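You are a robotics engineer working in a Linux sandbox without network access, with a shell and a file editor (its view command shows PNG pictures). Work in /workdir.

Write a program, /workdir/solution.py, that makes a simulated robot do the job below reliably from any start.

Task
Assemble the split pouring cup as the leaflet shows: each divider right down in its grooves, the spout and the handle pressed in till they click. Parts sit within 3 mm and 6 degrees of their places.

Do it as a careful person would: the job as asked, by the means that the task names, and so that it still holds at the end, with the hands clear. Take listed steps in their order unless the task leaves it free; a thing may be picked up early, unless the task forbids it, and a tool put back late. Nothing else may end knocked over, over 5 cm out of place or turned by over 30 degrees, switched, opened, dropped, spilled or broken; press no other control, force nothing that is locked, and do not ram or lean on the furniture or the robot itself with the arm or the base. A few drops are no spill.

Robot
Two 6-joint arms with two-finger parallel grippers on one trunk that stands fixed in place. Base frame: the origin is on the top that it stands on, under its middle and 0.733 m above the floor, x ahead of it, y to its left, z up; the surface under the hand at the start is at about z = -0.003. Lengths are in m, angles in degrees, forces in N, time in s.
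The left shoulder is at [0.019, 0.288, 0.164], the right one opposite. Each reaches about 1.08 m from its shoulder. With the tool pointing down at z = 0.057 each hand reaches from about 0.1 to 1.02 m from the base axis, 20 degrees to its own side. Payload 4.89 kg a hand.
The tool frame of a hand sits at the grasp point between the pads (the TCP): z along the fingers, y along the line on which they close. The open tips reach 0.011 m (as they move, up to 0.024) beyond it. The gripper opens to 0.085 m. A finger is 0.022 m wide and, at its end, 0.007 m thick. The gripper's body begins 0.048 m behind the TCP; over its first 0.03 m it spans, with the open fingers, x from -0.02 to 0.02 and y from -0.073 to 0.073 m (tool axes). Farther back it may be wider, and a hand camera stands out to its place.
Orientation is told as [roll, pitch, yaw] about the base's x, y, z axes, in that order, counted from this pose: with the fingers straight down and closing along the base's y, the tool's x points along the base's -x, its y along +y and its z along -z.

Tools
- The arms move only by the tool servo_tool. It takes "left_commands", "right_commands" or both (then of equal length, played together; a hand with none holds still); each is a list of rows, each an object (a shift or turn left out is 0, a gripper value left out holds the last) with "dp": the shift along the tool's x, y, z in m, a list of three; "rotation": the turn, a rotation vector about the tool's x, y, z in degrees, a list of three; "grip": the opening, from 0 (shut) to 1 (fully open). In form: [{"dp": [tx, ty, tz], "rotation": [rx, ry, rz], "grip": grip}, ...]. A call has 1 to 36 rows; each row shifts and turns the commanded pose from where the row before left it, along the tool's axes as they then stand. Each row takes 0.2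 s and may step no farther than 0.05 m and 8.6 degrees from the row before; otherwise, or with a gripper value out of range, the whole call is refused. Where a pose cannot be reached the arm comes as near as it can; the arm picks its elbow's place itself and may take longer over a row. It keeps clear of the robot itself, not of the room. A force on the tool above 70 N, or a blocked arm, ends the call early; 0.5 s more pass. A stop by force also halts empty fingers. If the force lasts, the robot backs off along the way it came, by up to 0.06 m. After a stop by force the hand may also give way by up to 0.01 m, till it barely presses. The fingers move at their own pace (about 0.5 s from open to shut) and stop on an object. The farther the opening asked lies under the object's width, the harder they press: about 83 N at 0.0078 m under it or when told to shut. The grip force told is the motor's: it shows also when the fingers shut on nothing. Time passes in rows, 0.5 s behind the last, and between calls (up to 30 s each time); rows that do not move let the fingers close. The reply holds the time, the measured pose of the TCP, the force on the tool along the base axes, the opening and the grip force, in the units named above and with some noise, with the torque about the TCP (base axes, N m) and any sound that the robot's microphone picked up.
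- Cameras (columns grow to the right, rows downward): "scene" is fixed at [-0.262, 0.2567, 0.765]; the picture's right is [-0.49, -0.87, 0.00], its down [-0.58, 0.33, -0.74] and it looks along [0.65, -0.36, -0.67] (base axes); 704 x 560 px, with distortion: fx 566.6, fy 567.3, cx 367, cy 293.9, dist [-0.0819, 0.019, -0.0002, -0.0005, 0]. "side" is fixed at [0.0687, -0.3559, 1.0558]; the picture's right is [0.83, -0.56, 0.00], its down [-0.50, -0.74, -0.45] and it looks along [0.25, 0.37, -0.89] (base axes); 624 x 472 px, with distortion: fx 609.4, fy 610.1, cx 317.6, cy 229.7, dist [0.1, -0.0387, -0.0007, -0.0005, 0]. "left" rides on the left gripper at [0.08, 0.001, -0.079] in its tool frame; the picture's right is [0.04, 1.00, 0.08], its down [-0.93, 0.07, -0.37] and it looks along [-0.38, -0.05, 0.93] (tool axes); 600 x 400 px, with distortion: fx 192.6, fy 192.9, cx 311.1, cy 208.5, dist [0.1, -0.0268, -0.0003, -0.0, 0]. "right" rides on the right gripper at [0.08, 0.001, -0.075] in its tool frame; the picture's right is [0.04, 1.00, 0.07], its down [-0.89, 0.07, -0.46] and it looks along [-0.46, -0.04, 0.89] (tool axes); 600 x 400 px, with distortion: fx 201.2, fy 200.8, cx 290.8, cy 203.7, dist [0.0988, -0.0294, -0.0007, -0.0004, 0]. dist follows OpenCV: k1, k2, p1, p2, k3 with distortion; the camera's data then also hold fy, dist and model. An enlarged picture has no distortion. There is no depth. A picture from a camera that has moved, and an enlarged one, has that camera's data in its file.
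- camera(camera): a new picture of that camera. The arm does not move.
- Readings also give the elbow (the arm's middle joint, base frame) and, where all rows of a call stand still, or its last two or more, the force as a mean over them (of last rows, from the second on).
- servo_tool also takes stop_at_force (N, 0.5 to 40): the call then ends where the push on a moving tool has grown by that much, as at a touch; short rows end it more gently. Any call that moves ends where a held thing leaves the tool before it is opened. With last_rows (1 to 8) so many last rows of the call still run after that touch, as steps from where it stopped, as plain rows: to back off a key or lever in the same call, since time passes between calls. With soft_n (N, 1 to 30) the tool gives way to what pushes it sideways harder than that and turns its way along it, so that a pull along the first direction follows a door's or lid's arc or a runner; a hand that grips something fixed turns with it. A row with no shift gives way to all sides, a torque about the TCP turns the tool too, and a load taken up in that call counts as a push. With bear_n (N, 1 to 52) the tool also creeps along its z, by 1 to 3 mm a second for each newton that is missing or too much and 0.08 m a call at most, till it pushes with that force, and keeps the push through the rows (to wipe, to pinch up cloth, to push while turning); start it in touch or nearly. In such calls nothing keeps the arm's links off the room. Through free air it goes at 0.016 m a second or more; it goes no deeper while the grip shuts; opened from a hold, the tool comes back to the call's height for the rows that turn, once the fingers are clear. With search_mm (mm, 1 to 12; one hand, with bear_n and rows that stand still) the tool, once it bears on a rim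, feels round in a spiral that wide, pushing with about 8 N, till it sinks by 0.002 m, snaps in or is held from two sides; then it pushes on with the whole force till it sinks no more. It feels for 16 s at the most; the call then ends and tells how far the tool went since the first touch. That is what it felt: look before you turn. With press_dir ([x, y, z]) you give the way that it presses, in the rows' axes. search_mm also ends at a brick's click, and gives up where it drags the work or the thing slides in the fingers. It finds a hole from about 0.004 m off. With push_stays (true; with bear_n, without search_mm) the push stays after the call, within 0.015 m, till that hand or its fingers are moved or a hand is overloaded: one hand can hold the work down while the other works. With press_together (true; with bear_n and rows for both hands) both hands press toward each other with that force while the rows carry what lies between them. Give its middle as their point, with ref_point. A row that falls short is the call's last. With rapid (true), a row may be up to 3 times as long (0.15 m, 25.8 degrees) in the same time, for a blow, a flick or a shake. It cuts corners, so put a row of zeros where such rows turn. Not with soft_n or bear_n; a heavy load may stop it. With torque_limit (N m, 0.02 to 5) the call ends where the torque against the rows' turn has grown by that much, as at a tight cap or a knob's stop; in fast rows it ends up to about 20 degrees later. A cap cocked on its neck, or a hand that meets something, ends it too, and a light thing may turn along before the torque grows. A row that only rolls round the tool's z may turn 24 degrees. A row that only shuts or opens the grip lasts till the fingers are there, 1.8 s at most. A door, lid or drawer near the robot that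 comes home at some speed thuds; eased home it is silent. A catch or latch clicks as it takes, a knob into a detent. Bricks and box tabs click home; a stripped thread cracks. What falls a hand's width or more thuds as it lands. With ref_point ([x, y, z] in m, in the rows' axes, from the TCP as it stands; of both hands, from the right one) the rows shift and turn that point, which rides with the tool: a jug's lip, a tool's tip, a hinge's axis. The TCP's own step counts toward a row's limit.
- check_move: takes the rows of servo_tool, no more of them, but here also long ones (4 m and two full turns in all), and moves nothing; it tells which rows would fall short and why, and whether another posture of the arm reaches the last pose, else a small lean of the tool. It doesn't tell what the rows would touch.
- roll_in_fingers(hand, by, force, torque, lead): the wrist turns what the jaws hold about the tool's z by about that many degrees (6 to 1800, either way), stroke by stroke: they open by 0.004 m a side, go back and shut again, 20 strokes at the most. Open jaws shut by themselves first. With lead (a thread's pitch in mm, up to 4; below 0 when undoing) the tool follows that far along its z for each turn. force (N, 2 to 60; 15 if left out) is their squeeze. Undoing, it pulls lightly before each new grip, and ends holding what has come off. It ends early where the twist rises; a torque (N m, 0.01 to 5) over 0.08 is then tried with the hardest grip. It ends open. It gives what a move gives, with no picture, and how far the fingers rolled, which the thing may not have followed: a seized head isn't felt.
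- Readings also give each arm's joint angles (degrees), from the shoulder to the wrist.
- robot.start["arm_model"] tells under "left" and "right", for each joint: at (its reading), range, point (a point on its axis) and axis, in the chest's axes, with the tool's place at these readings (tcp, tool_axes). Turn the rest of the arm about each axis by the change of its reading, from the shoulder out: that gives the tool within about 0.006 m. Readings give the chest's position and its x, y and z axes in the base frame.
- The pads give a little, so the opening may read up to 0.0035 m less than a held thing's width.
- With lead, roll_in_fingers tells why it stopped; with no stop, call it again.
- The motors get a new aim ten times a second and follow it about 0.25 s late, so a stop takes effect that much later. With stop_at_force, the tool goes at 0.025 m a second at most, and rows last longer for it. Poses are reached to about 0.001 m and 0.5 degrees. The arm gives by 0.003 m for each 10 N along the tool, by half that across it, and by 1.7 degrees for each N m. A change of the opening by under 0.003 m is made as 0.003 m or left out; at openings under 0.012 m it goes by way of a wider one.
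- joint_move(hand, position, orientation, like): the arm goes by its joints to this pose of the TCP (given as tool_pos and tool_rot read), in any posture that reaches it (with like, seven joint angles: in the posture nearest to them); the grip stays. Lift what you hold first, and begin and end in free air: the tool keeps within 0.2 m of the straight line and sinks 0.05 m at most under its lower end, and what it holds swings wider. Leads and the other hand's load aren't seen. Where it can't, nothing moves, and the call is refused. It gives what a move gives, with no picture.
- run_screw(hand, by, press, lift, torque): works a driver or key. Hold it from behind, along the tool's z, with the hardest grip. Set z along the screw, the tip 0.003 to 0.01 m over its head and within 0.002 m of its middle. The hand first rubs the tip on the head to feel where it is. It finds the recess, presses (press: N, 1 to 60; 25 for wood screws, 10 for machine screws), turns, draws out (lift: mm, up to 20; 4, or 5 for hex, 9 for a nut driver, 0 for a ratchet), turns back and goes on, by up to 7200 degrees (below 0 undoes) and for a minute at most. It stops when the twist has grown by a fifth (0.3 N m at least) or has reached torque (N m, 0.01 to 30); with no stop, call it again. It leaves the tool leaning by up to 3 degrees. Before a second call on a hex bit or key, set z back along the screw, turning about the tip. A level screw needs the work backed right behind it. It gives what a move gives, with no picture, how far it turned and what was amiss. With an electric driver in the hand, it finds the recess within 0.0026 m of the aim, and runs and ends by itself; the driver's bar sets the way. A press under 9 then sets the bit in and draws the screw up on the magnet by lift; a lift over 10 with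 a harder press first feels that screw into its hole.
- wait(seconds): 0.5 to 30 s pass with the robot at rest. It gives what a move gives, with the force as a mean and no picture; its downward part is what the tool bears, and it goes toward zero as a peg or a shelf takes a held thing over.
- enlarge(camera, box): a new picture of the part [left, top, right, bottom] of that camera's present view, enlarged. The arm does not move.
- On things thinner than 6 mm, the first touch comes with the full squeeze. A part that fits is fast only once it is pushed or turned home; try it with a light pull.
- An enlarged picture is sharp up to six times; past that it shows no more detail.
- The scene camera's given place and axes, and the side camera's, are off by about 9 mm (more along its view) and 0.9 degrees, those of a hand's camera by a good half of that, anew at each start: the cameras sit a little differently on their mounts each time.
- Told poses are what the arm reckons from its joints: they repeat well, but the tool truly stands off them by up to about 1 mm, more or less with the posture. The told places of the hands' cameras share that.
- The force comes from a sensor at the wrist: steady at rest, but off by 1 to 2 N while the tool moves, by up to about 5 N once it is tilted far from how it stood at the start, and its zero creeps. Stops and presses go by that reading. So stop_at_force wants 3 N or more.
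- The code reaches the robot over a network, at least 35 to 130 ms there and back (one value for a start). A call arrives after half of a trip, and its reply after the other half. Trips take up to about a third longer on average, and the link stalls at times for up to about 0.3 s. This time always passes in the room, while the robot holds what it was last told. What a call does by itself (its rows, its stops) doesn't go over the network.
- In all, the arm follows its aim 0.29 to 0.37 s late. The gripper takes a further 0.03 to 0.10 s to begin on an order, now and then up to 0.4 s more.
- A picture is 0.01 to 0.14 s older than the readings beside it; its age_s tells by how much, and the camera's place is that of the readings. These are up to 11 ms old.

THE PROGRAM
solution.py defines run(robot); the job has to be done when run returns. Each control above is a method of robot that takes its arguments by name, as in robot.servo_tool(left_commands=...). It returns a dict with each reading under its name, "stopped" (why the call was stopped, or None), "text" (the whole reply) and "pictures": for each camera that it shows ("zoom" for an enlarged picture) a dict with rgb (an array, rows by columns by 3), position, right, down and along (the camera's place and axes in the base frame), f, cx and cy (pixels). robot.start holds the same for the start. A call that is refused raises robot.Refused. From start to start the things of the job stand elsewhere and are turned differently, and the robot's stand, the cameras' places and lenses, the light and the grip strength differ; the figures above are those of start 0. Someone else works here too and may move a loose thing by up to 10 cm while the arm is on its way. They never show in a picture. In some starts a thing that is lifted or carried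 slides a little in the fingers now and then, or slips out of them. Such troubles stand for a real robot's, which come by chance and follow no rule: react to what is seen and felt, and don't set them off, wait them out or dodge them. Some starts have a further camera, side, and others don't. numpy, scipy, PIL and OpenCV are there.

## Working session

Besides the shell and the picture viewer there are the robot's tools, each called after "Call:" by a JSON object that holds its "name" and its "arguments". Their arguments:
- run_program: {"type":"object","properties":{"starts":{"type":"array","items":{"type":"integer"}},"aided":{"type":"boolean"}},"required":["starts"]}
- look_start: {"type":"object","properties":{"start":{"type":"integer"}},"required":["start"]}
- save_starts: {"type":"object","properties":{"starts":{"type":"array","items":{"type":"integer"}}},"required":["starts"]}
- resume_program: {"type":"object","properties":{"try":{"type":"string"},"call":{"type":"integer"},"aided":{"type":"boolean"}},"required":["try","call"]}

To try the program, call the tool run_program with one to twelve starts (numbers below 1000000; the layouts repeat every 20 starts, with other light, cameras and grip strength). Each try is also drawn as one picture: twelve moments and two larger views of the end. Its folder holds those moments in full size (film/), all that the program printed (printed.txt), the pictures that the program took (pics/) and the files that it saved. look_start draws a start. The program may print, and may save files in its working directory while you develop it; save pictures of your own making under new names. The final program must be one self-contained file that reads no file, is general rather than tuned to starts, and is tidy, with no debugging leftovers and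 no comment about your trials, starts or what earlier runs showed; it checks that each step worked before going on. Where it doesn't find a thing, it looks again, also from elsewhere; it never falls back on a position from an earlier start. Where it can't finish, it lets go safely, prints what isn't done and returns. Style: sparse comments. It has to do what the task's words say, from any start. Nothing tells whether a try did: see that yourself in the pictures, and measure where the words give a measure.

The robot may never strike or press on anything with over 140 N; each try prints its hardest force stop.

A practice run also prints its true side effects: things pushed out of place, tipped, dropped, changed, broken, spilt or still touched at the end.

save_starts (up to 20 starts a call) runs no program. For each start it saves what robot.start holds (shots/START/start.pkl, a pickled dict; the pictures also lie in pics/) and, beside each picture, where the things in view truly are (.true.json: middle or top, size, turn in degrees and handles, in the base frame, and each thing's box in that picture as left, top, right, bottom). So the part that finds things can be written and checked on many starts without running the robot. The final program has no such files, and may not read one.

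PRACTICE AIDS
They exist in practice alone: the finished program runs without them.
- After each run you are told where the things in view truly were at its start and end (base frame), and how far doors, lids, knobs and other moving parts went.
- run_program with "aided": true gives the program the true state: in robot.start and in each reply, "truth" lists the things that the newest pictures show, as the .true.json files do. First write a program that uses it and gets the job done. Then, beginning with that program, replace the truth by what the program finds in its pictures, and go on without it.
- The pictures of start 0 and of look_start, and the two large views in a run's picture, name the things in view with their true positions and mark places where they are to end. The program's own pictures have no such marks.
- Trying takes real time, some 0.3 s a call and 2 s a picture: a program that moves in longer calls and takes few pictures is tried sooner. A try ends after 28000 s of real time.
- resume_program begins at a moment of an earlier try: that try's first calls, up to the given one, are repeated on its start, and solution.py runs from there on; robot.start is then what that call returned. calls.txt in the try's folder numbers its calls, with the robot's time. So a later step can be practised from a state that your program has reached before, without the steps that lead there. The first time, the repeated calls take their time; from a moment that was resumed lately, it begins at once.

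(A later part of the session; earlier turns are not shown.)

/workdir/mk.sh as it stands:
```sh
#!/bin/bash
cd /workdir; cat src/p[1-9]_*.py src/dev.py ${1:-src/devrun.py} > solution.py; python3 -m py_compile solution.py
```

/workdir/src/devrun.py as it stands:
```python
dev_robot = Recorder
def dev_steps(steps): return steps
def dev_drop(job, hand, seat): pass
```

```bash
cd /workdir && cat src/p8_job.py
```

```text
# ---------------------------------------------------------------- the job

class Job:
    def __init__(self, robot):
        self.rig = Rig(robot)
        self.bench = Bench(self.rig)
        self.seat, self.sequels, self.tried, self.misses = None, {}, [], 0

    def approach(self, tool):
        near = tool @ pose(-RUN_UP * Z)
        return max(self.bench.aloft(near), near, key=height), near

    def staleness(self, tool):
        return 120 * sum(np.abs((tool - old)[:3, 2:] * (20, 1)).max() < 6 for old in self.tried)

    def seating(self, hand, kind, held):
        """(Effort, seat) for the best way round that the part may go in; the other hand needs room to watch."""
        bench, options = self.bench, []
        for turn in (0, 180) if kind.is_divider else (0,):
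            seat = self.seat @ pose(turn=turn * Z)
            tool = bench.cup @ seat @ inv(held)
            options.append((bench.effort(hand, tool) + 1000 * max(bench.lean_inward(hand, tool) - 0.3, 0), seat))
        return cheapest(options)[0]

    def meetings(self, giver, kind, held, width):
        """(Effort, the part's pose, the other hand's grip) for each way to hand the part over."""
        bench, taker, options = self.bench, self.rig.other(giver), []
        for grip in kind.grips:
            giving, taking = inv(held)[:3, 2], grip.tool[:3, 2]
            angle = angle_between(giving, taking)
            cost = grip.cost + self.sequel(taker, kind, grip)
            fingers = place(inv(held @ grip.tool), gripper_points(round(width)))
            if cost > TOO_HARD or not 60 < angle < 170 or clashes(fingers, grip.width, grip.opening, 2):
                continue
            upright = inv(from_axes(kind.middle, giver.side * unit(taking - giving), -unit(giving + taking)))
            for yaw, level in itertools.product((0, -30, 30), (185, 240)):
                frame = bench.board @ pose((50, 0, level), yaw * Z) @ upright
                tools = frame @ inv(held), frame @ grip.tool
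                if all(height(tool) > height(bench.aloft(tool)) + 10 for tool in tools):
                    effort = bench.effort(giver, tools[0]) + bench.effort(taker, tools[1] @ pose(-70 * Z))
                    options.append((cost + effort + (angle + abs(yaw) + level - 185) / 4, frame, grip))
        return cheapest(options)

    def sequel(self, hand, kind, grip):
        """The effort of getting the part from this grip into its seat."""
        if (hand, grip) not in self.sequels:
            if grip in kind.grips:
                ways = [self.seating(hand, kind, inv(grip.tool))]
            else:
                ways = self.meetings(hand, kind, inv(grip.tool), grip.width)
            self.sequels[hand, grip] = ways[0][0] if ways else np.inf
        return self.sequels[hand, grip]

    def choose_grasp(self, terrain, frame, limit=CLEAR):
        """The best way to take the part in this pose, or None."""
        bench, kind, plans = self.bench, terrain.kind, []
        options = [(cost + self.staleness(frame @ grip.tool), grip) for cost, grip in terrain.open_grips(frame, limit)]
        for (cost, grip), hand in itertools.product(cheapest(options)[:24], self.rig.hands):
            tool = frame @ grip.tool
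            lifted = bench.aloft(tool, place(inv(grip.tool), kind.corners))
            effort = bench.effort(hand, tool, lifted)
            if effort < TOO_HARD and self.sequel(hand, kind, grip) < TOO_HARD:
                plans.append((cost + effort + self.sequel(hand, kind, grip), Grasp(hand, grip, tool), lifted))
        for _, grasp, lifted in cheapest(plans)[:12]:
            dev_plan(_, terrain, *grasp)
            if bench.reachable(grasp.hand, *self.approach(grasp.tool), grasp.tool, lifted):
                return grasp
        return None

    def squeeze(self, hand, grip, by=8):
        hand.grip(grip.width - by)
        log('gripped', hand.name, hand.opening, grip.width, hand.force, hand.reading('grasp_force'))
        if abs(hand.opening - grip.width) > 1.1 + grip.width / 25 or hand.reading("grasp_force") < 10:
            raise Trouble("the grip missed")

    def close_on(self, hand, grip, tool):
        hand.settle(tool @ pose(-RUN_UP * Z))
        if hand.move(tool, step=3, touch=5) and (inv(tool) @ hand.pose)[2, 3] < -2.5:
            raise Trouble("the fingers met something on their way")
        self.squeeze(hand, grip)

    def leader(self, options):
        """(Hand, option) for the best of these (cost, tool poses, ...) that a hand can follow, or None."""
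        plans = [(option[0] + self.bench.effort(hand, *option[1][::3], option[1][-1]), hand, option)
                 for option, hand in itertools.product(cheapest(options)[:200], self.rig.hands)
                 if np.ptp([hand.yaw_and_lean(tool)[0] for tool in option[1]]) < 200]
        for cost, hand, (_, tools, *more) in cheapest(plans)[:20]:
            log('touch', cost, hand.name, hand.yaw_and_lean(tools[0])[0], hand.yaw_and_lean(tools[-1]), self.bench.on_board(tools[0][:3, 3]), self.bench.on_board(tools[-1][:3, 3]))
            if cost < 2 * TOO_HARD and self.bench.reachable(hand, self.bench.aloft(tools[0]), *tools):
                return hand, tools, *more
        return None

    def land(self, hand, tool, opening, highest):
        """Comes down on what lies a few mm under the tips at this pose: the displacement to where they touch."""
        self.bench.overview = []
        self.tried.append(tool)
        hand.move(self.bench.aloft(tool), opening=opening)
        hand.settle(self.bench.aloft(tool))
        touched = hand.move(tool, step=4, touch=6) or hand.move(pose(-12 * Z) @ tool, step=1.2, touch=4)
        log('touched', touched, height(hand.pose) - height(tool), opening)
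        if not touched or lowest_point(hand.pose, opening) > highest:
            raise Trouble("the finger tips didn't land where they should")
        return pose((height(hand.pose) - height(tool)) * Z)

    def slide(self, terrain, goals, to_grip=True):
        """Slides a flat divider under the finger tips to one of the goals: its new pose, or None if there is no way."""
        for path in terrain.free_paths(goals):
            options, turn = [], norm(turn_of(path[-1]))
            holds = [(52, 0 * X), (26, 0 * X), (26, X), (26, -X), (26, Z), (26, -Z)]
            for (opening, aside), yaw, pitch in itertools.product(holds, range(0, 360, 30), (0, 15)):
                spot = place(terrain.frame, terrain.kind.depth / 2 * Z + 12 * aside)
                tools = [step @ tips_over(spot, yaw, pitch, opening) for step in path]
                hindrance = max(terrain.hindrance(tool, opening) for tool in tools[::2])
                if hindrance < 1.3 * CLEAR and self.bench.bears(tools[-1], opening):
                    cost = hindrance + 15 * norm(aside) + pitch + 100 * min(turn, 40) / opening
                    options.append((cost, tools, opening))
            frame = path[-1] @ terrain.frame
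            plan = options and (not to_grip or self.choose_grasp(terrain, frame)) and self.leader(options)
            if plan:
                hand, tools, opening = plan
                down = self.land(hand, tools[0], opening, terrain.middle[2] + 6)
                hand.wipe([down @ tool for tool in tools], 6 if terrain.on_cup else 18)
                hand.move(pose(15 * Z) @ hand.pose, opening=opening + 5)
                self.lift(hand)
                return frame
        return None

    def shove(self, terrain):
        """Pushes the part from behind, toward the open front of the board: its new pose, or None if there is no way."""
        bench, options, opening = self.bench, [], 10
        for yaw, length in itertools.product(bench.yaw + np.arange(0, 360, 20), (45, 62, 90)):
            way = toward(yaw)
            goal = terrain.middle + length * way
            if bench.inside_edge(goal) < np.clip(bench.inside_edge(terrain.middle) + 35, 12, 45):
                continue
            x, y, _ = bench.on_board(goal)
            swept = terrain.outline + np.linspace(0 * way, length * way, length // 10)[:, None]
            cost = 600 * (terrain.crowding(swept) ** 4).mean() + np.hypot(x + 115, y) + x
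            if not terrain.kind.is_divider and not any(terrain.open_grips(pose(length * way) @ terrain.frame)):
                cost += 200
            spot = terrain.middle + (((terrain.points - terrain.middle) @ way).min() - 24) * way
            spot[2] -= bench.above_ground(spot)
            for turn, pitch in itertools.product((0, 90, 180, 270), (0, 15, 30)):
                first = tips_over(spot, yaw + turn, pitch, opening)
                tools = [pose(t * way) @ first for t in np.linspace(0, length + 10, 7)]
                hindrance = max(terrain.hindrance(tool, opening) for tool in tools)
                if hindrance < 1.5 * CLEAR and abs(bench.inside_edge(spot)) > 15:
                    total = cost + hindrance ** 2 / 40 + pitch + self.staleness(first)
                    options.append((total, tools, pose(length * way)))
        plan = self.leader(options)
        if plan:
            hand, tools, shift = plan
            highest = place(tools[0], tip_reach(opening) * Z)[2] - 4
            down = pose(1.2 * Z) @ self.land(hand, tools[0], opening, highest)
            hand.move(*(down @ tool for tool in tools), step=5, touch=8)
            self.lift(hand)
            return shift @ terrain.frame
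        return None

    def ferry(self, terrain):
        """Nips a divider's tab with the very tips, which holds for a short way, and lays it on the board's edge."""
        bench, grip = self.bench, terrain.tab_grip
        nips = [nip for nip in terrain.nips() if terrain.hindrance(nip, grip.opening) < CLEAR]
        up = pose(-terrain.level * Z)
        shifts = [up @ terrain.shifting(shift) for shift in terrain.shifts_to_edge()]
        shifts.sort(key=lambda shift: norm(turn_of(shift)) + norm(place(shift, terrain.middle) - terrain.middle) / 4
                    + 30 * terrain.crowding(place(pose(12 * Z) @ shift, terrain.outline)).sum())
        for shift in shifts[:12]:
            frame = shift @ terrain.frame
            plan = nips and (not terrain.flat or self.choose_grasp(terrain, frame)) and self.leader(
                [(0, [nip, bench.aloft(nip), bench.aloft(shift @ nip), shift @ nip]) for nip in nips])
            if plan:
                hand, (nip, *way) = plan
                nip = self.land(hand, nip, grip.opening, terrain.points[:, 2].min() + 4) @ nip
                hand.move(pose(-2.5 * Z) @ nip)
                self.squeeze(hand, grip, 4)
                hand.move(way[0], step=8)
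                hand.move(way[1], pose(60 * Z) @ shift @ nip, step=15)
                hand.move(pose(6 * Z) @ shift @ nip, step=5, touch=6)
                hand.let_go(8)
                self.lift(hand)
                return frame
        return None

    def rearrangements(self, terrain, attempt):
        """Tries one means after another to make the part easier to grip; each gives its new pose or None."""
        if terrain.on_cup and terrain.flat:
            yield self.slide(terrain, 25 * toward(np.arange(0, 360, 20)))
        if terrain.on_cup or terrain.standing:
            return
        can_nip = terrain.kind.is_divider and terrain.slope < 20
        if can_nip and attempt % 4 == 3:
            yield self.ferry(terrain)
        if self.bench.inside_edge(terrain.points).max() > 3:
            yield self.slide(terrain, terrain.shifts_to_edge()) if terrain.flat else self.shove(terrain)
        if can_nip:
            yield self.ferry(terrain)
        if terrain.flat:
            yield self.slide(terrain, terrain.shifts_to_free_tab(), to_grip=False)
            yield self.shove(terrain)

    def find_grasp(self, kind):
        """Finds such a part and, if need be, rearranges it till it can be gripped: (terrain, grasp)."""
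        expected = None
        for attempt in range(12):
            terrain = Terrain(self.bench, kind, self.bench.find(kind, expected))
            log('terrain', terrain.standing, terrain.slope, terrain.on_cup)
            limit = CLEAR * (1.3 if terrain.slope > 25 else 1)
            grasp = self.misses < 2 and self.choose_grasp(terrain, terrain.frame, limit)
            if not grasp:
                expected = next((frame for frame in self.rearrangements(terrain, attempt) if frame is not None), None)
                grasp = expected is None and self.choose_grasp(terrain, terrain.frame, 2 * CLEAR)
            if grasp:
                return terrain, grasp
            self.misses = 0
        raise Lost(f"the {kind.name} can't be gripped where it lies")

    def pick_up(self, kind):
        """Finds such a part and lifts it: (the hand, its grip)."""
        terrain, (hand, grip, tool) = self.find_grasp(kind)
        frame, floor, _ = terrain.found
        hand.move(*self.approach(tool), opening=grip.opening)
        self.tried.append(tool)
        self.misses += 1
        view = hand.look(terrain.points, 10)
        dev_fit('pre', [view], kind, frame, match_part(view, kind, frame, 3, floor).share(frame, within=2), self.bench.board)
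        if match_part(view, kind, frame, 3, floor).share(frame, within=2) < 0.25:
            raise (CupMoved if terrain.standing else Trouble)(f"the {kind.name} has moved")
        self.close_on(hand, grip, tool)
        held = inv(hand.pose) @ frame
        log('way out', terrain.way_out(tool))
        if hand.move(pose(terrain.way_out(tool)) @ tool, step=5, touch=10):
            raise Trouble(f"the {kind.name} sticks")
        self.tried, self.misses, hand.holding = [], 0, Hold(kind, held)
        self.lift(hand)
        return hand, grip

    def lift(self, hand):
        goal = self.bench.aloft(hand.pose, hand.load)
        if height(goal) > height(hand.pose) + 2:
            hand.move(goal, step=GENTLY)

    def carry(self, hand, goal):
        way = [max(self.bench.aloft(tool, hand.load), tool, key=height) for tool in hand.route([goal], GENTLY)[3:-1:3]]
        hand.move(*way, goal, step=GENTLY)

    def present(self, giver):
        """Holds the part out to the other hand, which looks how it sits in the fingers: the grip for that hand."""
        taker, (kind, held) = self.rig.other(giver), giver.holding
        self.bench.rest(taker)
        for effort, frame, grip in self.meetings(giver, kind, held, giver.opening)[:30]:
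            posts = [frame @ grip.tool @ pose((0, aside, -90)) for aside in (-55, 55)]
            log('meeting', effort, height(frame), giver.yaw_and_lean(frame @ inv(held)), taker.yaw_and_lean(frame @ grip.tool))
            goals = {giver: [frame @ inv(held)], taker: posts + [frame @ grip.tool]}
            if effort < TOO_HARD and self.rig.can_move(goals):
                break
        else:
            raise Trouble("the hands can't meet")
        self.carry(giver, frame @ inv(held))
        views = []
        for post in posts:
            taker.move(post, opening=85)
            views.append(taker.look(place(frame, kind.corners), 20))
        views.append(giver.look(place(frame, kind.corners), 15))
        frame, shares = locate_part(views, kind, lookalikes(kind, giver.pose @ held))
        dev_fit('meet', views, kind, frame, shares, giver.pose @ held)
        if shares.mean() < 0.35:
            raise Trouble(f"the {kind.name} isn't seen in the hand")
        giver.holding = Hold(kind, inv(giver.pose) @ frame)
        return grip

    def hand_over(self, giver):
        for _ in range(3):
            kind, supposed = giver.holding
            grip = self.present(giver)
            if norm(turn_of(inv(supposed) @ giver.holding.held)) < 20:
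                break
        else:
            raise Trouble(f"it isn't clear how the {kind.name} is held")
        taker, frame = self.rig.other(giver), giver.pose @ giver.holding.held
        taker.move(frame @ grip.tool @ pose(-RUN_UP * Z), step=GENTLY, opening=grip.opening)
        self.close_on(taker, grip, frame @ grip.tool)
        taker.holding = Hold(kind, inv(taker.pose) @ frame)
        giver.let_go(12)
        giver.move(giver.pose @ pose(-60 * Z), step=12)
        giver.move(pose(80 * (Z + giver.side * self.bench.board[:3, 1])) @ giver.pose, leeway=60)
        self.bench.rest(giver)
        return taker

    def measure_held(self, hand, turning):
        """The other hand views the held part together with the cup, so that its own errors cancel."""
        kind, held = hand.holding
        for turns in ((0,), (0, -25, 25), (0, -50, -25, 25, 50)):
            views = self.bench.watch(self.rig.other(hand), place(hand.pose @ held, kind.corners))
            tips = hand.pose @ pose(18 * Z)
            guesses = [tips @ pose(turn=turn * Y) @ inv(tips) @ hand.pose @ held for turn in turns]
            frame, shares = locate_part(views, kind, guesses)
            dev_fit('held', views, kind, frame, shares, hand.pose @ held)
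            if shares.min() > 0.45:
                hand.holding = Hold(kind, inv(hand.pose) @ frame)
                if not self.bench.refit_cup(views, placed(frame, kind.shape), turning):
                    raise CupMoved("the cup isn't where it was")
                return
        raise Trouble(f"the {kind.name} isn't seen in the hand")

    def rise_over(self, hand, home):
        return (hand.pose - home)[:3, 3] @ self.bench.cup[:3, 2]

    def push_home(self, hand, kind, home):
        """Pushes down step by step till the part clicks or stands firm."""
        start, idle, up = hand.pose, hand.force, self.bench.cup[:3, 2]
        for depth in np.arange(2.5, kind.depth + 20, 2.5):
            rise = self.rise_over(hand, home)
            limit = 57 if not kind.is_divider else 25 if rise > 1.5 else 10
            if self.rig.clicked or rise < -3 or (hand.force - idle) @ up > limit:
                break
            hand.move(pose(-depth * up) @ start, touch=30)
            log('  push', depth, self.rise_over(hand, home), hand.force)
        hand.move(hand.pose)

    def put_in(self, hand):
        bench, kind = self.bench, hand.holding.kind
        _, seat = self.seating(hand, kind, hand.holding.held)

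        def tool(rise, aside=0 * Z):
            return bench.cup @ seat @ pose(rise * Z + aside) @ inv(hand.holding.held)

        for aside in 1.5 * np.array([0 * Y, 0 * Y, Y, -Y, X, -X]):
            self.carry(hand, bench.aloft(tool(kind.depth), hand.load))
            self.measure_held(hand, turning=True)
            hand.move(tool(kind.depth + 24), step=GENTLY)
            hand.settle(tool(kind.depth + 9))
            self.measure_held(hand, turning=False)  # this low, the hand shades the sockets
            hand.settle(tool(kind.depth + 4, aside))
            short = kind.depth - lowest_point(inv(hand.holding.held), hand.opening) if kind.is_divider else 0
            hand.move(tool(short + 3 if short > 1 else -2, aside), step=2.5 if kind.is_divider else 1.5, touch=5)
            log('down', short, self.rise_over(hand, tool(0)), hand.force)
            if self.rise_over(hand, tool(0)) < kind.depth - 6:
                break
            hand.move(pose(10 * Z) @ hand.pose, step=5)
        else:
            raise Trouble(f"the {kind.name} doesn't go in")
        if short <= 1 and abs(inv(hand.holding.held)[1, 3]) < 6:  # other grips meet the rim or push askew
            self.push_home(hand, kind, tool(0))
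        hand.let_go(3.5)
        hand.move(hand.pose @ pose(-10 * Z), step=3)
        hand.move(hand.pose @ pose(-25 * Z), step=5, opening=hand.opening + 4)
        hand.move(pose(85 * Z) @ hand.pose)

    def press_from_above(self, hand, kind, seat, rise):
        self.bench.rest(self.rig.other(hand))
        home = tool_pose(place(self.bench.cup @ seat, kind.crown) + tip_reach(0) * Z, self.bench.yaw)
        hand.move(pose((rise + 60) * Z) @ home, pose((rise + 10) * Z) @ home, step=GENTLY, opening=0)
        hand.move(pose(-2 * Z) @ home, step=2, touch=5)
        self.push_home(hand, kind, home)
        hand.move(pose(100 * Z) @ hand.pose, step=GENTLY)

    def rise_in_seat(self, hand, kind, seat):
        """How far above its end position the part stands in its seat; None if neither hand sees it there."""
        bench = self.bench
        for watcher in (self.rig.other(hand), hand):
            views = bench.watch(watcher, place(bench.cup @ seat, kind.corners))
            bench.refit_cup(views, placed(bench.cup @ seat, kind.shape), turning=kind.is_divider, least=0.6)
            goal = bench.cup @ seat
            floor = height(bench.cup) - 3 if kind.colour else -np.inf
            frame, shares = locate_part(views, kind, [goal], floor)
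            dev_fit('seated', views, kind, frame, shares, goal)
            offset = place(inv(goal) @ frame, kind.crown) - kind.crown
            near = norm(offset[:2]) < (3 if kind.is_divider else 7) and norm(turn_of(inv(goal) @ frame)) < 12
            if near and shares.mean() > 0.35:
                return offset[2]
            bench.rest(watcher)
        return None

    def right_cup(self):
        """Takes the tipped cup by a socket and stands it upright between its blocks."""
        bench = self.bench
        home = pose(place(bench.board, bench.scale * CUP_HEIGHT * Z), heading(bench.cup[:3, 0]) * Z)
        _, hand, grip = cheapest((bench.effort(hand, bench.cup @ grip.tool), hand, grip)
                                 for hand in self.rig.hands for grip in grips_at([SOCKET_PINCH], bench.scale))[0]
        bench.rest(self.rig.other(hand))
        hand.move(*self.approach(bench.cup @ grip.tool), opening=grip.opening)
        self.close_on(hand, grip, bench.cup @ grip.tool)
        hand.move(pose(25 * Z) @ hand.pose, pose(25 * Z) @ home @ grip.tool, step=3, touch=15)
        hand.move(pose(-4 * Z) @ home @ grip.tool, step=1.5, touch=5)
        hand.let_go(10)
        hand.move(pose(120 * Z) @ hand.pose, step=10)
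        if not bench.refit_cup(bench.watch(self.rig.other(hand), home[None, :3, 3]), [], False, home):
            raise CupMoved("the cup isn't where it was put")

    def set_down(self, hand):
        """Lays what the hand holds on the free board in front of the cup."""
        bench = self.bench
        bench.rest(self.rig.other(hand))
        tool = tool_pose((0, 0, 0), bench.yaw)
        tool = bench.aloft(pose(place(bench.board, -130 * X) - place(tool, hand.load.mean(0))) @ tool, hand.load)
        drop = place(tool, hand.load)[:, 2].min() - height(bench.board)
        self.carry(hand, tool)
        hand.move(pose(-(drop + 8) * Z) @ tool, step=4, touch=4)
        hand.let_go(20)
        self.lift(hand)

    def clear_hands(self):
        """Leaves both hands empty and out of the way."""
        for hand in self.rig.hands:
            if not hand.holding or hand.opening < 1 or hand.reading("grasp_force") < 5:
                hand.let_go(6)
                hand.move(hand.pose @ pose(-RUN_UP * Z), step=10, leeway=RUN_UP)
        for hand in sorted(self.rig.hands, key=lambda hand: bool(hand.holding)):
            self.lift(hand)
            if hand.holding:
                self.set_down(hand)
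            self.bench.rest(hand)

    def recover(self, trouble):
        self.clear_hands()
        self.bench.overview = []
        if isinstance(trouble, CupMoved):
            self.bench.survey_cup()

    def install(self, kind, seat):
        self.seat, self.sequels = seat, {}
        hand, trouble, presses, rightings = None, None, 0, 0
        for _ in range(20):
            try:
                if trouble:
                    self.recover(trouble)
                    trouble = None
                rise = self.rise_in_seat(hand, kind, seat) if hand else None
                click_due = not (kind.is_divider or self.rig.clicked)
                if tilt(self.bench.cup) > 1.5 and rightings < 3:
                    rightings += 1
                    self.right_cup()
                elif rise is None:
                    hand, presses, self.rig.clicked = None, 0, False
                    hand, grip = self.pick_up(kind)
                    if grip not in kind.grips:
                        hand = self.hand_over(hand)
                    dev_drop(self, hand, seat)
                    self.put_in(hand)
                elif rise > 2 or (click_due and presses < 2):
                    self.rig.clicked = False
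                    self.press_from_above(hand, kind, seat, rise)
                    presses += 1
                else:
                    if click_due:
                        print(f"The {kind.name} is pressed down, but no click was heard.")
                    self.bench.seated.append((kind, seat))
                    return
            except (Trouble, self.rig.robot.Refused) as new:
                trouble = new
                print(f"{kind.name}: {trouble}")
                log('TROUBLE', trouble)
        raise Lost(f"the {kind.name} didn't stay in its place")

    def withdraw(self):
        for _ in range(3):
            try:
                return self.clear_hands()
            except (Trouble, self.rig.robot.Refused) as trouble:
                print(f"While withdrawing: {trouble}")


def run(robot):
    job = Job(dev_robot(robot))
    bench = job.bench
    try:
        bench.survey_cup()
        for kind, seat in dev_steps(leaflet_steps(bench.scale)):
            job.install(kind, seat)
        print("The cup is assembled.")
    except (Trouble, Lost, robot.Refused) as trouble:
        undone = [kind.name for kind, _ in leaflet_steps(1)[len(bench.seated):]]
        print(f"Stopped: {trouble}. Not in place: {', '.join(undone)}.")
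        log('LOST', trouble)
    if bench.cup is not None:
        job.withdraw()
```

```bash
cd /workdir && cat src/p6_bench.py src/p7_terrain.py
```

```text
# ---------------------------------------------------------------- the bench
# The board's frame lies on the board under the cup, with x toward the leaflet.

BOARD_FRONT, BOARD_BACK, BOARD_SIDE = -189.5, 133, 408
LEAFLET_SIDE, LEAFLET_SLOPE, WALL_BEHIND_BOARD = 240, 1.45, 195
ELBOW_BEYOND_BASE, ELBOW_BEYOND_CUP, TOO_HARD = 80, 590, 500


class Bench:
    """What is known of the things on the board, and the ways to look at them."""

    def __init__(self, rig):
        self.rig, self.hands = rig, rig.hands
        self.cup, self.upright_cup, self.board, self.scale, self.yaw = None, None, None, 1.0, 0.0
        self.seated, self.overview, self.visited = [], [], []

    def rest(self, *hands):
        goals = {}
        for hand in hands:
            at = place(pose(hand.base, self.yaw * Z), (330, -150 * hand.side, 420))
            if norm(at - hand.pose[:3, 3]) > 10:
                goals[hand] = [tool_pose(at, self.yaw - 60 * hand.side)]
        if goals:
            self.rig.move(goals, leeway=100)

    def reachable(self, hand, *tools):
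        self.rest(self.rig.other(hand))
        return self.rig.can_move({hand: tools})

    def on_board(self, points):
        return np.moveaxis(place(inv(self.board), points), -1, 0)

    def inside_edge(self, points):
        """How far inside the board's edge the points lie."""
        x, y, _ = self.on_board(points) / self.scale
        return self.scale * np.min([x - BOARD_FRONT, BOARD_BACK - x, BOARD_SIDE - np.abs(y)], 0)

    def bears(self, tool, opening):
        """Whether the board is under both finger tips."""
        return self.inside_edge(place(tool, box(0, (-opening / 2 - 4, opening / 2 + 4), tip_reach(opening)))).min() > 6

    def board_top(self):
        corners = box((BOARD_FRONT + 8, BOARD_BACK - 8), (8 - BOARD_SIDE, BOARD_SIDE - 8), 0)
        return place(self.board, self.scale * corners)

    def above_ground(self, points):
        return self.on_board(points)[2] + BOARD_THICKNESS * (self.inside_edge(points) < -2.5)

    def meets_backdrop(self, points):
        x, y, z = self.on_board(points)
        behind = x + 0.12 * z + 2 - self.scale * BOARD_BACK
        on_leaflet = (np.abs(y) < LEAFLET_SIDE) & (z + BOARD_THICKNESS < LEAFLET_SLOPE * behind)
        return on_leaflet | (behind > WALL_BEHIND_BOARD)

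    def aloft(self, tool, load=np.zeros((0, 3))):
        """The tool pose at the height where it and its load (in the tool's frame) clear all that is on the board."""
        points = place(tool, np.vstack(gripper_shape(0) + gripper_shape(85) + [load]))
        return pose((height(self.cup) + 40 - points[:, 2].min()) * Z) @ tool

    def lean_inward(self, hand, tool):
        return hand.side * tool[:3, 2] @ self.board[:3, 1]

    def effort(self, hand, *tools):
        """What speaks against these tool poses: the leaflet, the walls, the robot's trunk, the wrist's range."""
        room = max(ELBOW_BEYOND_BASE, ELBOW_BEYOND_CUP - abs(self.on_board(hand.base)[1]))
        costs = []
        for tool in tools:
            elbow, wrist = hand.elbow(tool), place(tool, -WRIST_TO_TCP * Z)
            cramped = norm(tool[:2, 3]) < 85 or norm((wrist - self.rig.other(hand).base)[:2]) < 140
            if cramped or elbow is None or self.meets_backdrop(place(tool, gripper_points(20))).any():
                return np.inf
            costs.append(10 * max(hand.side * elbow @ self.board[:3, 1] - room, 0)
                         + 10 * (abs(hand.yaw_and_lean(tool)[0] + 40 * hand.side) / 100) ** 4
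                         + 80 * max(self.lean_inward(hand, tool), 0)
                         + norm((tool[:3, 3] - hand.base)[:2]) / 10)
        return max(costs)

    def spot_cup(self):
        """Looks down on the table, from one place after another, for the cup's rim."""
        level = BOARD_THICKNESS + CUP_HEIGHT if self.cup is None else height(self.cup)
        raised = {hand: [pose(max(345 - height(hand.pose), 0) * Z) @ hand.pose] for hand in self.hands}
        self.rig.move(raised, opening=85)
        for x, y in ((340, 170), (280, 260), (390, 200)):
            self.rig.move({hand: [hand.looking_from((x, hand.side * y, 435), 0, 15)] for hand in self.hands})
            rings = []
            for hand in self.hands:
                middle = np.array([x, hand.side * (y - 110), level])
                rings.append(find_ring(hand.look([middle], 200), middle, 200, 1.0))
            yield from (centre for score, centre, _ in cheapest(rings)[::-1] if score > 0.4)

    def survey_cup(self):
        """Views the cup from all sides with both hands. The first time, that also calibrates their cameras."""
        for middle in self.spot_cup():
            views, rings = [], []
            for hand in self.hands:
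                self.rest(self.rig.other(hand))
                for yaw, pitch, back, rise in ((0, 22, 10, 200), (60, 0, 60, 150), (0, -22, 110, 125),
                                               (-90, 0, 80, 160), (-135, -15, 230, 200)):
                    yaw *= hand.side
                    hand.move(hand.looking_from(middle - back * toward(yaw) + rise * Z, yaw, pitch), leeway=60)
                    view = hand.look(middle + 70 * toward(np.arange(0, 360, 30)), 12 if views else 25)
                    ring = find_ring(view, middle, 30, 0.5)
                    if ring[0] > (0.55 if self.cup is None else 0.35):
                        middle = middle if views else ring[1]
                        views.append(view)
                        rings.append(ring)
            if all(sum(view.hand is hand for view in views) >= 4 for hand in self.hands):
                if (self.take_bearings if self.cup is None else self.regain_cup)(views, rings):
                    return
        raise Trouble("the cup wasn't found")

    def take_bearings(self, views, rings):
        cup, self.scale, share = calibrate(self.hands, views, rings)
        log('cup', cup[:3, 3], heading(cup[:3, 0]), self.scale, share, len(views), self.hands[0].offset)
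        if share < 0.55:
            return False
        self.cup, self.upright_cup, self.yaw = cup, cup, wrap(2 * heading(cup[:3, 0])) / 2
        self.board = pose(cup[:3, 3] - self.scale * CUP_HEIGHT * Z, self.yaw * Z)
        ring = place(self.board, 100 * toward(np.arange(0, 360, 3)))
        for hand in self.hands:
            colours = [view.colours(view.project(ring)) for view in views if view.hand is hand]
            hand.white = np.nanmedian(np.vstack(colours), 0)
        dev_state(self)
        return True

    def regain_cup(self, views, rings):
        centres = [centre for _, centre, _ in rings]
        yaw = find_cup_turn(views, [pose(at) for at in centres], [self.scale] * len(views), np.arange(-180, 180, 0.5))
        return self.refit_cup(views, [], True, pose(np.median(centres, 0), yaw * Z))

    def refit_cup(self, views, pieces, turning, guess=None, least=0.5):
        """Takes the cup's pose anew from these views, in which the pieces hide some of it; tells if it was there."""
        pieces = [no_lower_than(height(self.cup) - 5, piece) for piece in pieces + self.seated_pieces()]
        cup, share = track_cup([view.hiding(pieces) for view in views], self.upright_cup if guess is None else guess,
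                               self.scale, turning)
        log('cup moved', (inv(self.cup) @ cup)[:3, 3], turn_of(inv(self.cup) @ cup), share)
        if share < least:
            return False
        self.cup = cup
        if tilt(cup) < 0.1:
            self.upright_cup, shift = cup, (cup - self.board)[:3, 3] * (1, 1, 0)
            if 4 < norm(shift) < 15:  # the blocks hold the cup, so the board went with it
                self.board = pose(shift) @ self.board
        return True

    def cup_pieces(self):
        return [place(self.cup, self.scale * piece) for piece in CUP_SHAPE]

    def seated_pieces(self, only=None):
        return [place(self.cup @ seat, piece) for kind, seat in self.seated if only in (None, kind)
                for piece in kind.shape]

    def watch(self, watcher, points):
        """Two slanting views of the points and the cup."""
        yaws = [self.yaw - watcher.side * yaw for yaw in (112, 158)]
        yaws.sort(key=lambda yaw: abs(yaw - watcher.yaw_and_lean(watcher.pose)[0]))
        middle = no_lower_than(height(self.cup), points.mean(0))
        views = []
        for yaw in yaws:
            for back in (240, 290, 340):
                post = watcher.looking_from(middle - back * toward(yaw) + 195 * Z, yaw, -15)
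                if self.rig.can_move({watcher: [post]}):
                    break
            watcher.move(post, opening=85, leeway=100)
            views.append(watcher.look(np.vstack([points, place(self.cup, CUP_POINTS)]), 12))
        watcher.move(pose((back - 320) * toward(yaw)) @ watcher.pose, leeway=100)
        return views

    def scan(self):
        self.overview, self.visited = [], []
        for places in ((340, -70), (210, -210), (70, -340)):
            self.rig.move({hand: [hand.looking_from(place(self.board, (0, y, 385)), self.yaw, 18)]
                           for hand, y in zip(self.hands, places)}, opening=85, leeway=100)
            self.overview += [hand.look() for hand in self.hands]

    def sightings(self, kind):
        """(Middle, top) of what looks like a loose part of this kind, the likeliest first."""
        grid = place(self.board, lattice(np.arange(BOARD_FRONT - 60, BOARD_BACK + 20, 4),
                                         np.arange(-BOARD_SIDE - 40, BOARD_SIDE + 40, 4),
                                         np.arange(-BOARD_THICKNESS, 130, 4)))
        known = self.seated_pieces(kind) if kind.colour else self.cup_pieces() + self.seated_pieces()
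        views, ranked = [view.hiding(known, 1) for view in self.overview], []
        for weight, middle, top in spot_parts(views, kind, self.board_top(), grid):
            x, y, z = self.on_board(middle)
            on_board = self.inside_edge(middle) > 0 and x < BOARD_BACK - 15
            in_cup = np.hypot(x, y) < RIM_IN and z > CUP_HEIGHT / 2
            if all(norm((middle - point)[:2]) > 30 for point in self.visited):
                ranked.append((-weight * (20 if in_cup else 1 if on_board else 0.1), middle, top))
        log('lumps', kind.name, [(int(-w), *self.on_board(m).round().astype(int)) for w, m, _ in cheapest(ranked)[:5]])
        return [sighting[1:] for sighting in cheapest(ranked)]

    def viewpoints(self, middle, top):
        """A hand and three of its poses that look at the spot: from both sides and from above."""
        above = np.append(middle[:2], max(height(self.board) + 235, top + 125))
        plans = []
        for hand, turn, pitch in itertools.product(self.hands, (0, 50, 130), (0, 15, 30)):
            yaw = self.yaw - hand.side * turn
            posts = [(4 * pitch - back, hand.side * aside, pitch) for back, aside in ((65, -95), (65, 85), (20, 0))]
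            tools = [hand.looking_from(post, yaw, pitch) for post in place(pose(above, yaw * Z), posts)]
            plans.append((self.effort(hand, *tools) + turn / 2 + pitch, hand, tools))
        for effort, hand, tools in cheapest(plans):
            if effort < TOO_HARD and self.reachable(hand, *tools):
                return hand, tools
        return None, []

    def examine(self, kind, middle, top, expected=()):
        """Looks closely for such a part at the spot, standing or lying; None if there is none."""
        hand, tools = self.viewpoints(middle, top)
        if not hand:
            return None
        if kind.is_divider and norm((middle - self.cup[:3, 3])[:2]) < RIM_OUT:
            standing = height(self.cup) - 3, standing_guesses(kind, np.append(middle[:2], top - TAB_TOP / 2))
        else:
            standing = height(self.board) + STAND_HEIGHT, standing_guesses(kind, middle)
        views, fits, earlier = [], [], list(expected)
        for posts, (floor, guesses) in ((tools[:2], standing), (tools[2:], (-np.inf, lying_guesses(kind, middle)))):
            for post in posts:
                hand.move(post, opening=85)
                views.append(hand.look([middle], 80).hiding(self.seated_pieces(kind), 1))
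            tune_colour(views, kind)
            frame, shares = locate_part(views, kind, earlier + guesses, floor)
            if shares.mean() < 0.85:
                frame, shares = locate_part(views, kind, lookalikes(kind, frame), floor)
            dev_fit('find', views, kind, frame, shares, self.board)
            earlier.append(frame)
            if shares.mean() > 0.45 and np.percentile(self.above_ground(place(frame, kind.points)), 3) > -4:
                fits.append((-shares.sum(), Find(frame, floor, views)))
                if shares.mean() > 0.65 and tilt(frame) < 8:
                    break
        return cheapest(fits)[0][1] if fits else None

    def find(self, kind, expected=None):
        """A loose part of this kind; it is sought first in the pose that is expected."""
        for again in range(2):
            if again or not self.overview:
                self.scan()
            spots = self.sightings(kind)[:7 if again else 3]
            if again:
                spots.append((place(self.cup, 15 * Z), height(self.cup) + 30))
            elif expected is not None:
                spots.insert(0, (place(expected, kind.middle), place(expected, kind.corners)[:, 2].max(), [expected]))
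            for spot in spots:
                found = self.examine(kind, *spot)
                if found:
                    self.visited.append(place(found.frame, kind.middle))
                    return found
        raise Lost(f"no {kind.name} was found")


# ---------------------------------------------------------------- the room round a part

RUN_UP, GENTLY, CLEAR = 50, 25, 100
SHIFT_PITCH, SHIFT_STEPS = np.array([10, 10, 15]), np.array([34, 22, 12])
SHIFTS = SHIFT_PITCH * lattice(*(np.arange(-steps, steps + 1) for steps in SHIFT_STEPS))


class Terrain:
    """A part that was found, and the room that is left round it. A shift of it is (x, y, turn about its middle)."""

    CELL = 3

    def __init__(self, bench, kind, found):
        self.bench, self.kind, self.found, self.frame = bench, kind, found, found.frame
        self.points, self.middle = place(self.frame, kind.points), place(self.frame, kind.middle)
        self.outline = place(self.frame, filled(kind.shape, 14))
        self.level = bench.on_board(self.points)[2].min()
        radii = norm(place(inv(bench.cup), self.points)[:, :2], axis=1) / bench.scale
        self.on_cup = radii.mean() < RIM_IN or (self.level > 50 and radii.min() < SOCKET_END)
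        self.slope = 90 - abs(90 - angle_between(self.frame[:3, 1], Z)) if kind.is_divider else 0
        self.flat = kind.is_divider and self.slope < 4
        self.standing = tilt(self.frame) < 8 and not self.on_cup

    @cached_property
    def field(self):
        bench = self.bench
        corner = bench.board @ pose((BOARD_FRONT - 70, bench.on_board(self.middle)[1] - 270, -BOARD_THICKNESS))
        grid = place(corner, self.CELL * lattice(range(150), range(180), range(48)))
        grid[..., 2] = np.maximum(grid[..., 2], height(bench.board) + 9)  # stains lie flat, things rise
        views = [view.hiding(bench.cup_pieces() + bench.seated_pieces()) for view in bench.overview + self.found.views]
        taken = spot_obstacles(views, bench.board_top(), placed(self.frame, self.kind.shape), grid)
        taken &= grid[..., 2] < height(bench.cup) + 22
        known = [place(bench.cup, bench.scale * CUP_SOLID), place(bench.board, bench.scale * CUP_BLOCKS)]
        known += [place(bench.cup @ seat, filled(kind.shape, 2)) for kind, seat in bench.seated]
        cells = np.round(place(inv(corner), np.vstack(known)) / self.CELL).astype(int)
        taken[tuple(cells[((cells >= 0) & (cells < taken.shape)).all(1)].T)] = True
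        return corner, ramp(self.CELL * distance_transform_edt(~taken), 10, 1.5) ** 2

    def crowding(self, points):
        """For each point: from 0 if it is well clear of the other things to 1 if it meets one."""
        corner, values = self.field
        return map_coordinates(values, np.moveaxis(place(inv(corner), points), -1, 0) / self.CELL, order=1)

    def hindrance(self, tool, *openings):
        """What speaks against moving in along the fingers to this pose; from CLEAR on they are likely to touch."""
        if self.standing:
            return 0
        points = place(tool, np.vstack([gripper_points(*openings) - back * Z for back in (0, RUN_UP / 3, RUN_UP)]))
        if self.bench.above_ground(points).min() < 0.8:
            return np.inf
        crowding = self.crowding(points)
        return 80 * crowding.max() + 5 * np.sqrt(crowding.sum())

    def open_grips(self, frame, limit=CLEAR):
        """(Cost, grip) for each grip on the part in this pose whose hindrance is under the limit."""
        for grip in self.kind.grips + ([] if self.standing else self.kind.spare_grips):
            slant = 180 - tilt(frame @ grip.tool)
            hindrance = self.hindrance(frame @ grip.tool, grip.width, grip.opening) if slant < 65 else np.inf
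            if hindrance < limit:
                yield grip.cost + slant + hindrance ** 2 / 40, grip

    def way_out(self, tool):
        """The first move of the gripped part, after which it can go straight up without taking anything along."""
        if self.standing:
            return 25 * Z
        _, normal, along = self.frame[:3, :3].T
        slopes = unit(Z - normal * normal[2]), along * np.sign(along[2])
        moves = [25 * Z] + [length * slope for slope in slopes for length in (40, 80)]
        moves += [length * (way + 0.2 * Z) for way in toward(np.arange(0, 360, 30)) for length in (15, 35)]
        points = np.vstack([self.points[::3], place(tool, gripper_points(20))[::3]])

        def cost(move):
            path = np.vstack([np.linspace(0 * Z, move, 7)[1:], np.linspace(move, move + 90 * Z, 16)[1:]])
            swept = points + path[:, None]
            met = (self.crowding(swept) ** 4 + self.bench.meets_backdrop(swept)).sum(1)
            return met.sum() + norm(move[:2]) * (1 + met[:6].sum()) / 10

        return min(moves, key=cost)

    def shifting(self, shift):
        return pose(self.middle + shift * (1, 1, 0), shift[2] * Z) @ pose(-self.middle)

    def shifts_to_edge(self):
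        """After these a flat divider juts out over the board's edge, with a side or with its tab."""
        bench, shifts = self.bench, []
        spots = [((BOARD_FRONT, y, 0), 180) for y in range(-360, 361, 30)]
        spots += [((x, side * BOARD_SIDE, 0), side * 90) for x in range(-120, 91, 30) for side in (-1, 1)]
        for (spot, outward), turn in itertools.product(spots, (-90, 0, 90)):
            spot = bench.scale * np.array(spot) - 11 * toward(outward)
            if all(norm((spot - bench.on_board(hand.base))[:2]) > 220 for hand in bench.hands):
                way = place(bench.board, spot) - self.middle
                shifts.append((*way[:2], wrap(bench.yaw + outward + turn - heading(self.frame[:3, 2]))))
        return np.array(shifts)

    @property
    def tab_grip(self):
        return grips_at(tab_pinches((0,), (0,)), self.bench.scale)[0]

    def nips(self):
        """The tool poses with the tips astride a lying divider's tab."""
        spot = np.append(place(self.frame, self.kind.crown - 5 * Z)[:2], self.points[:, 2].min())
        return [tips_over(spot, heading(self.frame[:3, 2]) + turn, 0, self.tab_grip.opening) for turn in (0, 180)]

    def shifts_to_free_tab(self):
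        fingers = place(self.nips()[0], filled(gripper_shape(self.tab_grip.opening + 8)[:-2], 25))
        return SHIFTS[(self.crowding_by_shift(fingers)[1] < 0.05) & (norm(SHIFTS, axis=3) > 20)]

    def crowding_by_shift(self, body):
        """The sum and the worst of the crowding of these points, which go along with the part, after each shift."""
        results = []
        for turn in SHIFTS[0, 0, :, 2]:
            points = SHIFTS[:, :, :1] * (1, 1, 0) + place(self.shifting(turn * Z), body)
            crowding = np.maximum(self.crowding(points), self.bench.meets_backdrop(points))
            results.append((crowding.sum(2), crowding.max(2)))
        return np.moveaxis(results, 0, -1)

    def free_paths(self, goals):
        """The paths on which the part slides to one of these shifts, the freest first, as lists of displacements."""
        hand = self.middle + 40 * toward(np.arange(0, 360, 30)) + 80 * Z
        crowding, worst = self.crowding_by_shift(np.vstack([self.outline, hand]))
        blocked = (worst > 0.95) | (self.bench.inside_edge(self.middle + SHIFTS * (1, 1, 0)) < 3)
        tolls, lengths = 2 * crowding + 30 * blocked, norm(lattice(*[(-1, 0, 1)] * 3), axis=-1)
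        costs = np.where(SHIFTS.any(3), np.inf, 0)
        for _ in range(80):
            costs = np.minimum(costs, grey_erosion(costs, structure=-lengths, mode="nearest") + tolls)
        goals = np.reshape(goals, (-1, 3))
        goals = goals[(np.abs(goals) <= SHIFT_PITCH * SHIFT_STEPS).all(1)]
        cells = np.round(goals / SHIFT_PITCH).astype(int) + SHIFT_STEPS
        padded = np.pad(costs, 1, constant_values=np.inf)
        for i in np.argsort((costs + 6 * tolls)[tuple(cells.T)])[:12]:
            trail = [cells[i]]
            while (trail[0] != SHIFT_STEPS).any():
                around = np.where(lengths > 0, padded[tuple(slice(j, j + 3) for j in trail[0])] + lengths, np.inf)
                trail.insert(0, trail[0] + np.unravel_index(around.argmin(), around.shape) - 1)
            trail = tuple(np.transpose(trail))
            log('slide', costs[tuple(cells[i])], goals[i], ''.join(str(int(b)) for b in blocked[trail]))
            if not blocked[trail][5:].any():
                yield [self.shifting(shift) for shift in (*SHIFTS[trail][:-1], goals[i])]
```

```bash
cd /workdir && awk '$2>380 && $2<640' runs/030_start147/calls.txt | awk '{printf "%s:%s:%s ", $1,$2,substr($4,1,5)} END{print ""}' | fold -w 220; ls runs/030_start147/pics | grep json | sed 's/.json//' | tr '\n' ' ' | fold -w 220
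```

```text
284:381.6:servo 285:381.7:check 286:384.4:servo 287:384.4:enlar 288:384.4:check 289:386.5:servo 290:386.6:enlar 291:387.8:servo 292:391.4:servo 293:393.9:servo 294:393.9:enlar 295:394.0:enlar 296:395.7:servo 297:395.7:en
lar 298:395.8:enlar 299:397.5:servo 300:397.5:enlar 301:397.6:enlar 302:400.9:servo 303:400.9:check 304:403.4:servo 305:403.4:enlar 306:405.3:servo 307:405.4:enlar 308:408.1:servo 309:408.1:enlar 310:419.7:servo 311:419.
8:check 312:424.1:servo 313:425.6:servo 314:427.6:servo 315:428.9:servo 316:430.8:servo 317:432.2:servo 318:435.9:servo 319:437.2:servo 320:439.6:servo 321:439.7:enlar 322:439.7:enlar 323:441.4:servo 324:441.4:enlar 325:
441.5:enlar 326:443.2:servo 327:443.2:enlar 328:443.3:enlar 329:446.6:servo 330:446.6:check 331:449.1:servo 332:449.1:enlar 333:451.0:servo 334:451.0:enlar 335:453.8:servo 336:453.8:enlar 337:463.4:servo 338:463.5:check 
339:467.8:servo 340:467.8:enlar 341:468.9:servo 342:470.0:servo 343:471.0:servo 344:472.1:servo 345:473.4:servo 346:474.8:servo 347:476.9:servo 348:478.1:servo 349:480.0:servo 350:481.5:servo 351:485.1:servo 352:486.4:se
rvo 353:488.9:servo 354:488.9:enlar 355:488.9:enlar 356:490.6:servo 357:490.7:enlar 358:490.8:enlar 359:492.4:servo 360:492.5:enlar 361:492.5:enlar 362:495.8:servo 363:495.8:check 364:498.3:servo 365:498.3:enlar 366:500.
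2:servo 367:500.3:enlar 368:502.9:servo 369:503.0:enlar 370:511.0:servo 371:511.1:check 372:515.3:servo 373:515.4:enlar 374:516.5:servo 375:517.5:servo 376:518.6:servo 377:519.6:servo 378:520.6:servo 379:522.0:servo 380:
524.1:servo 381:525.4:servo 382:527.2:servo 383:528.7:servo 384:532.3:servo 385:533.6:servo 386:536.1:servo 387:536.1:enlar 388:536.2:enlar 389:537.9:servo 390:537.9:enlar 391:538.0:enlar 392:539.6:servo 393:539.7:enlar 
394:539.7:enlar 395:543.0:servo 396:543.0:check 397:545.5:servo 398:545.5:enlar 399:547.4:servo 400:547.5:enlar 401:550.2:servo 402:550.2:enlar 403:559.3:check 404:561.0:servo 405:562.0:servo 406:563.1:servo 407:564.1:se
rvo 408:570.8:servo 409:572.5:servo 410:576.0:servo 411:577.9:servo 412:580.3:servo 413:580.4:enlar 414:580.4:enlar 415:582.1:servo 416:582.2:enlar 417:582.2:enlar 418:583.9:servo 419:584.0:enlar 420:584.0:enlar 421:587.
3:servo 422:587.3:check 423:590.0:servo 424:590.0:enlar 425:591.9:servo 426:592.0:enlar 427:594.7:servo 428:594.7:enlar 429:604.2:check 430:606.9:servo 431:608.0:servo 432:609.0:servo 433:610.1:servo 434:611.1:servo 435:
617.4:servo 436:620.1:servo 437:625.9:servo 438:627.8:servo 439:630.5:servo 440:630.5:enlar 441:630.6:enlar 442:632.2:servo 443:632.3:enlar 444:632.4:enlar 445:634.0:servo 446:634.1:enlar 447:634.1:enlar 448:637.4:servo 
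449:637.5:check 
000_left 000_right 000_scene 000_side 002_left 003_right 006_zoom 007_zoom 011_zoom 013_zoom 016_zoom 019_zoom 021_zoom 025_zoom 028_zoom 030_zoom 033_zoom 035_zoom 038_zoom 039_zoom 041_zoom 042_zoom 044_zoom 045_zoom 0
50_zoom 052_zoom 056_zoom 069_zoom 072_zoom 083_zoom 086_zoom 103_zoom 107_zoom 113_zoom 115_zoom 118_zoom 131_zoom 135_zoom 145_zoom 148_zoom 166_zoom 169_zoom 175_zoom 177_zoom 180_zoom 190_zoom 194_zoom 201_zoom 204_z
oom 221_zoom 224_zoom 228_zoom 229_zoom 231_zoom 232_zoom 234_zoom 235_zoom 239_zoom 241_zoom 245_zoom 255_zoom 258_zoom 267_zoom 270_zoom 285_zoom 288_zoom 293_zoom 295_zoom 299_zoom 316_zoom 319_zoom 324_zoom 327_zoom 
332_zoom 333_zoom 335_zoom 336_zoom 338_zoom 339_zoom 343_zoom 345_zoom 347_zoom 360_zoom 361_zoom 363_zoom 364_zoom 367_zoom 368_zoom 372_zoom 374_zoom 376_zoom 381_zoom 395_zoom 396_zoom 398_zoom 399_zoom 402_zoom 403_
zoom 407_zoom 409_zoom 411_zoom 415_zoom 430_zoom 431_zoom 433_zoom 434_zoom 436_zoom 437_zoom 441_zoom 444_zoom 446_zoom 458_zoom 459_zoom 461_zoom 462_zoom 464_zoom 465_zoom 469_zoom 471_zoom 473_zoom 486_zoom 487_zoom
 489_zoom 490_zoom 492_zoom 493_zoom 497_zoom 500_zoom 502_zoom 518_zoom 519_zoom 521_zoom 522_zoom 524_zoom 525_zoom 529_zoom 531_zoom 533_zoom 536_zoom 549_zoom 551_zoom 552_zoom 565_zoom 569_zoom 576_zoom 579_zoom 595
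_zoom 598_zoom 604_zoom 606_zoom 609_zoom 623_zoom 624_zoom 626_zoom 627_zoom 629_zoom 630_zoom 635_zoom 637_zoom 640_zoom 650_zoom 653_zoom 661_zoom 664_zoom 675_zoom 678_zoom 691_zoom 694_zoom 699_zoom 701_zoom 706_zoo
m 716_zoom 719_zoom 727_zoom 730_zoom 750_zoom 753_zoom 
```

```bash
cd /workdir && ./mk.sh && cat last.py show.py | head -80; cat runs/030_start147/printed.txt
```

```text
import sys; from rec import load
R=load(sys.argv[1])
for a in (sys.argv[2:] or ['-1']):
    i=int(a)
    n,k,r=R[i]; print(i,n,{a:len(b) if isinstance(b,list) else b for a,b in k.items()})
    hands=[h for h in ('left','right') if h+'_commands' in k] or ['left','right']
    skip=[h for h in ('left','right') if h not in hands]
    print('   ',' | '.join(l for l in r['text'].split('\n') if not any(w in l for w in('chest','allow','grasp_f')) and not any(l.startswith(s) for s in skip))[:900])
"""show.py run call [run call ...]: the fit whose last view is that call"""
from off import *
ims=[]; a=[x for x in sys.argv[1:] if x[0]!='-']
for run,call in zip(a[::2],a[1::2]):
    d=Run(run); f=[f for f in d.fits if f['calls'][-1]<=int(call)][-1]; k=d.kinds[f['name']]
    for v in d.views(f):
        ims.append(overlay(v,k,f['frame']))
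        if '-l' in sys.argv: ims.append(grey3(likeness(v,k)))
n=len(f['calls'])*(2 if '-l' in sys.argv else 1)
mont(ims,'v/a.png',n,scale=min(1,2.6/n))
medium divider: stopped in row 18 (right hand): the held thing left the tool; the commanded pose is now the measured one
narrow divider: stopped in row 5 (right hand): the held thing left the tool; the commanded pose is now the measured one
narrow divider: stopped in row 18 (left hand): the arm was blocked (forearm on something outside); the commanded pose is now the measured one
narrow divider: stopped in row 4 (left hand): the arm was blocked (forearm on something outside); the commanded pose is now the measured one
narrow divider: stopped in row 2 (left hand): the arm was blocked (forearm on something outside); the commanded pose is now the measured one
spout: the spout sticks
The cup is assembled.
```

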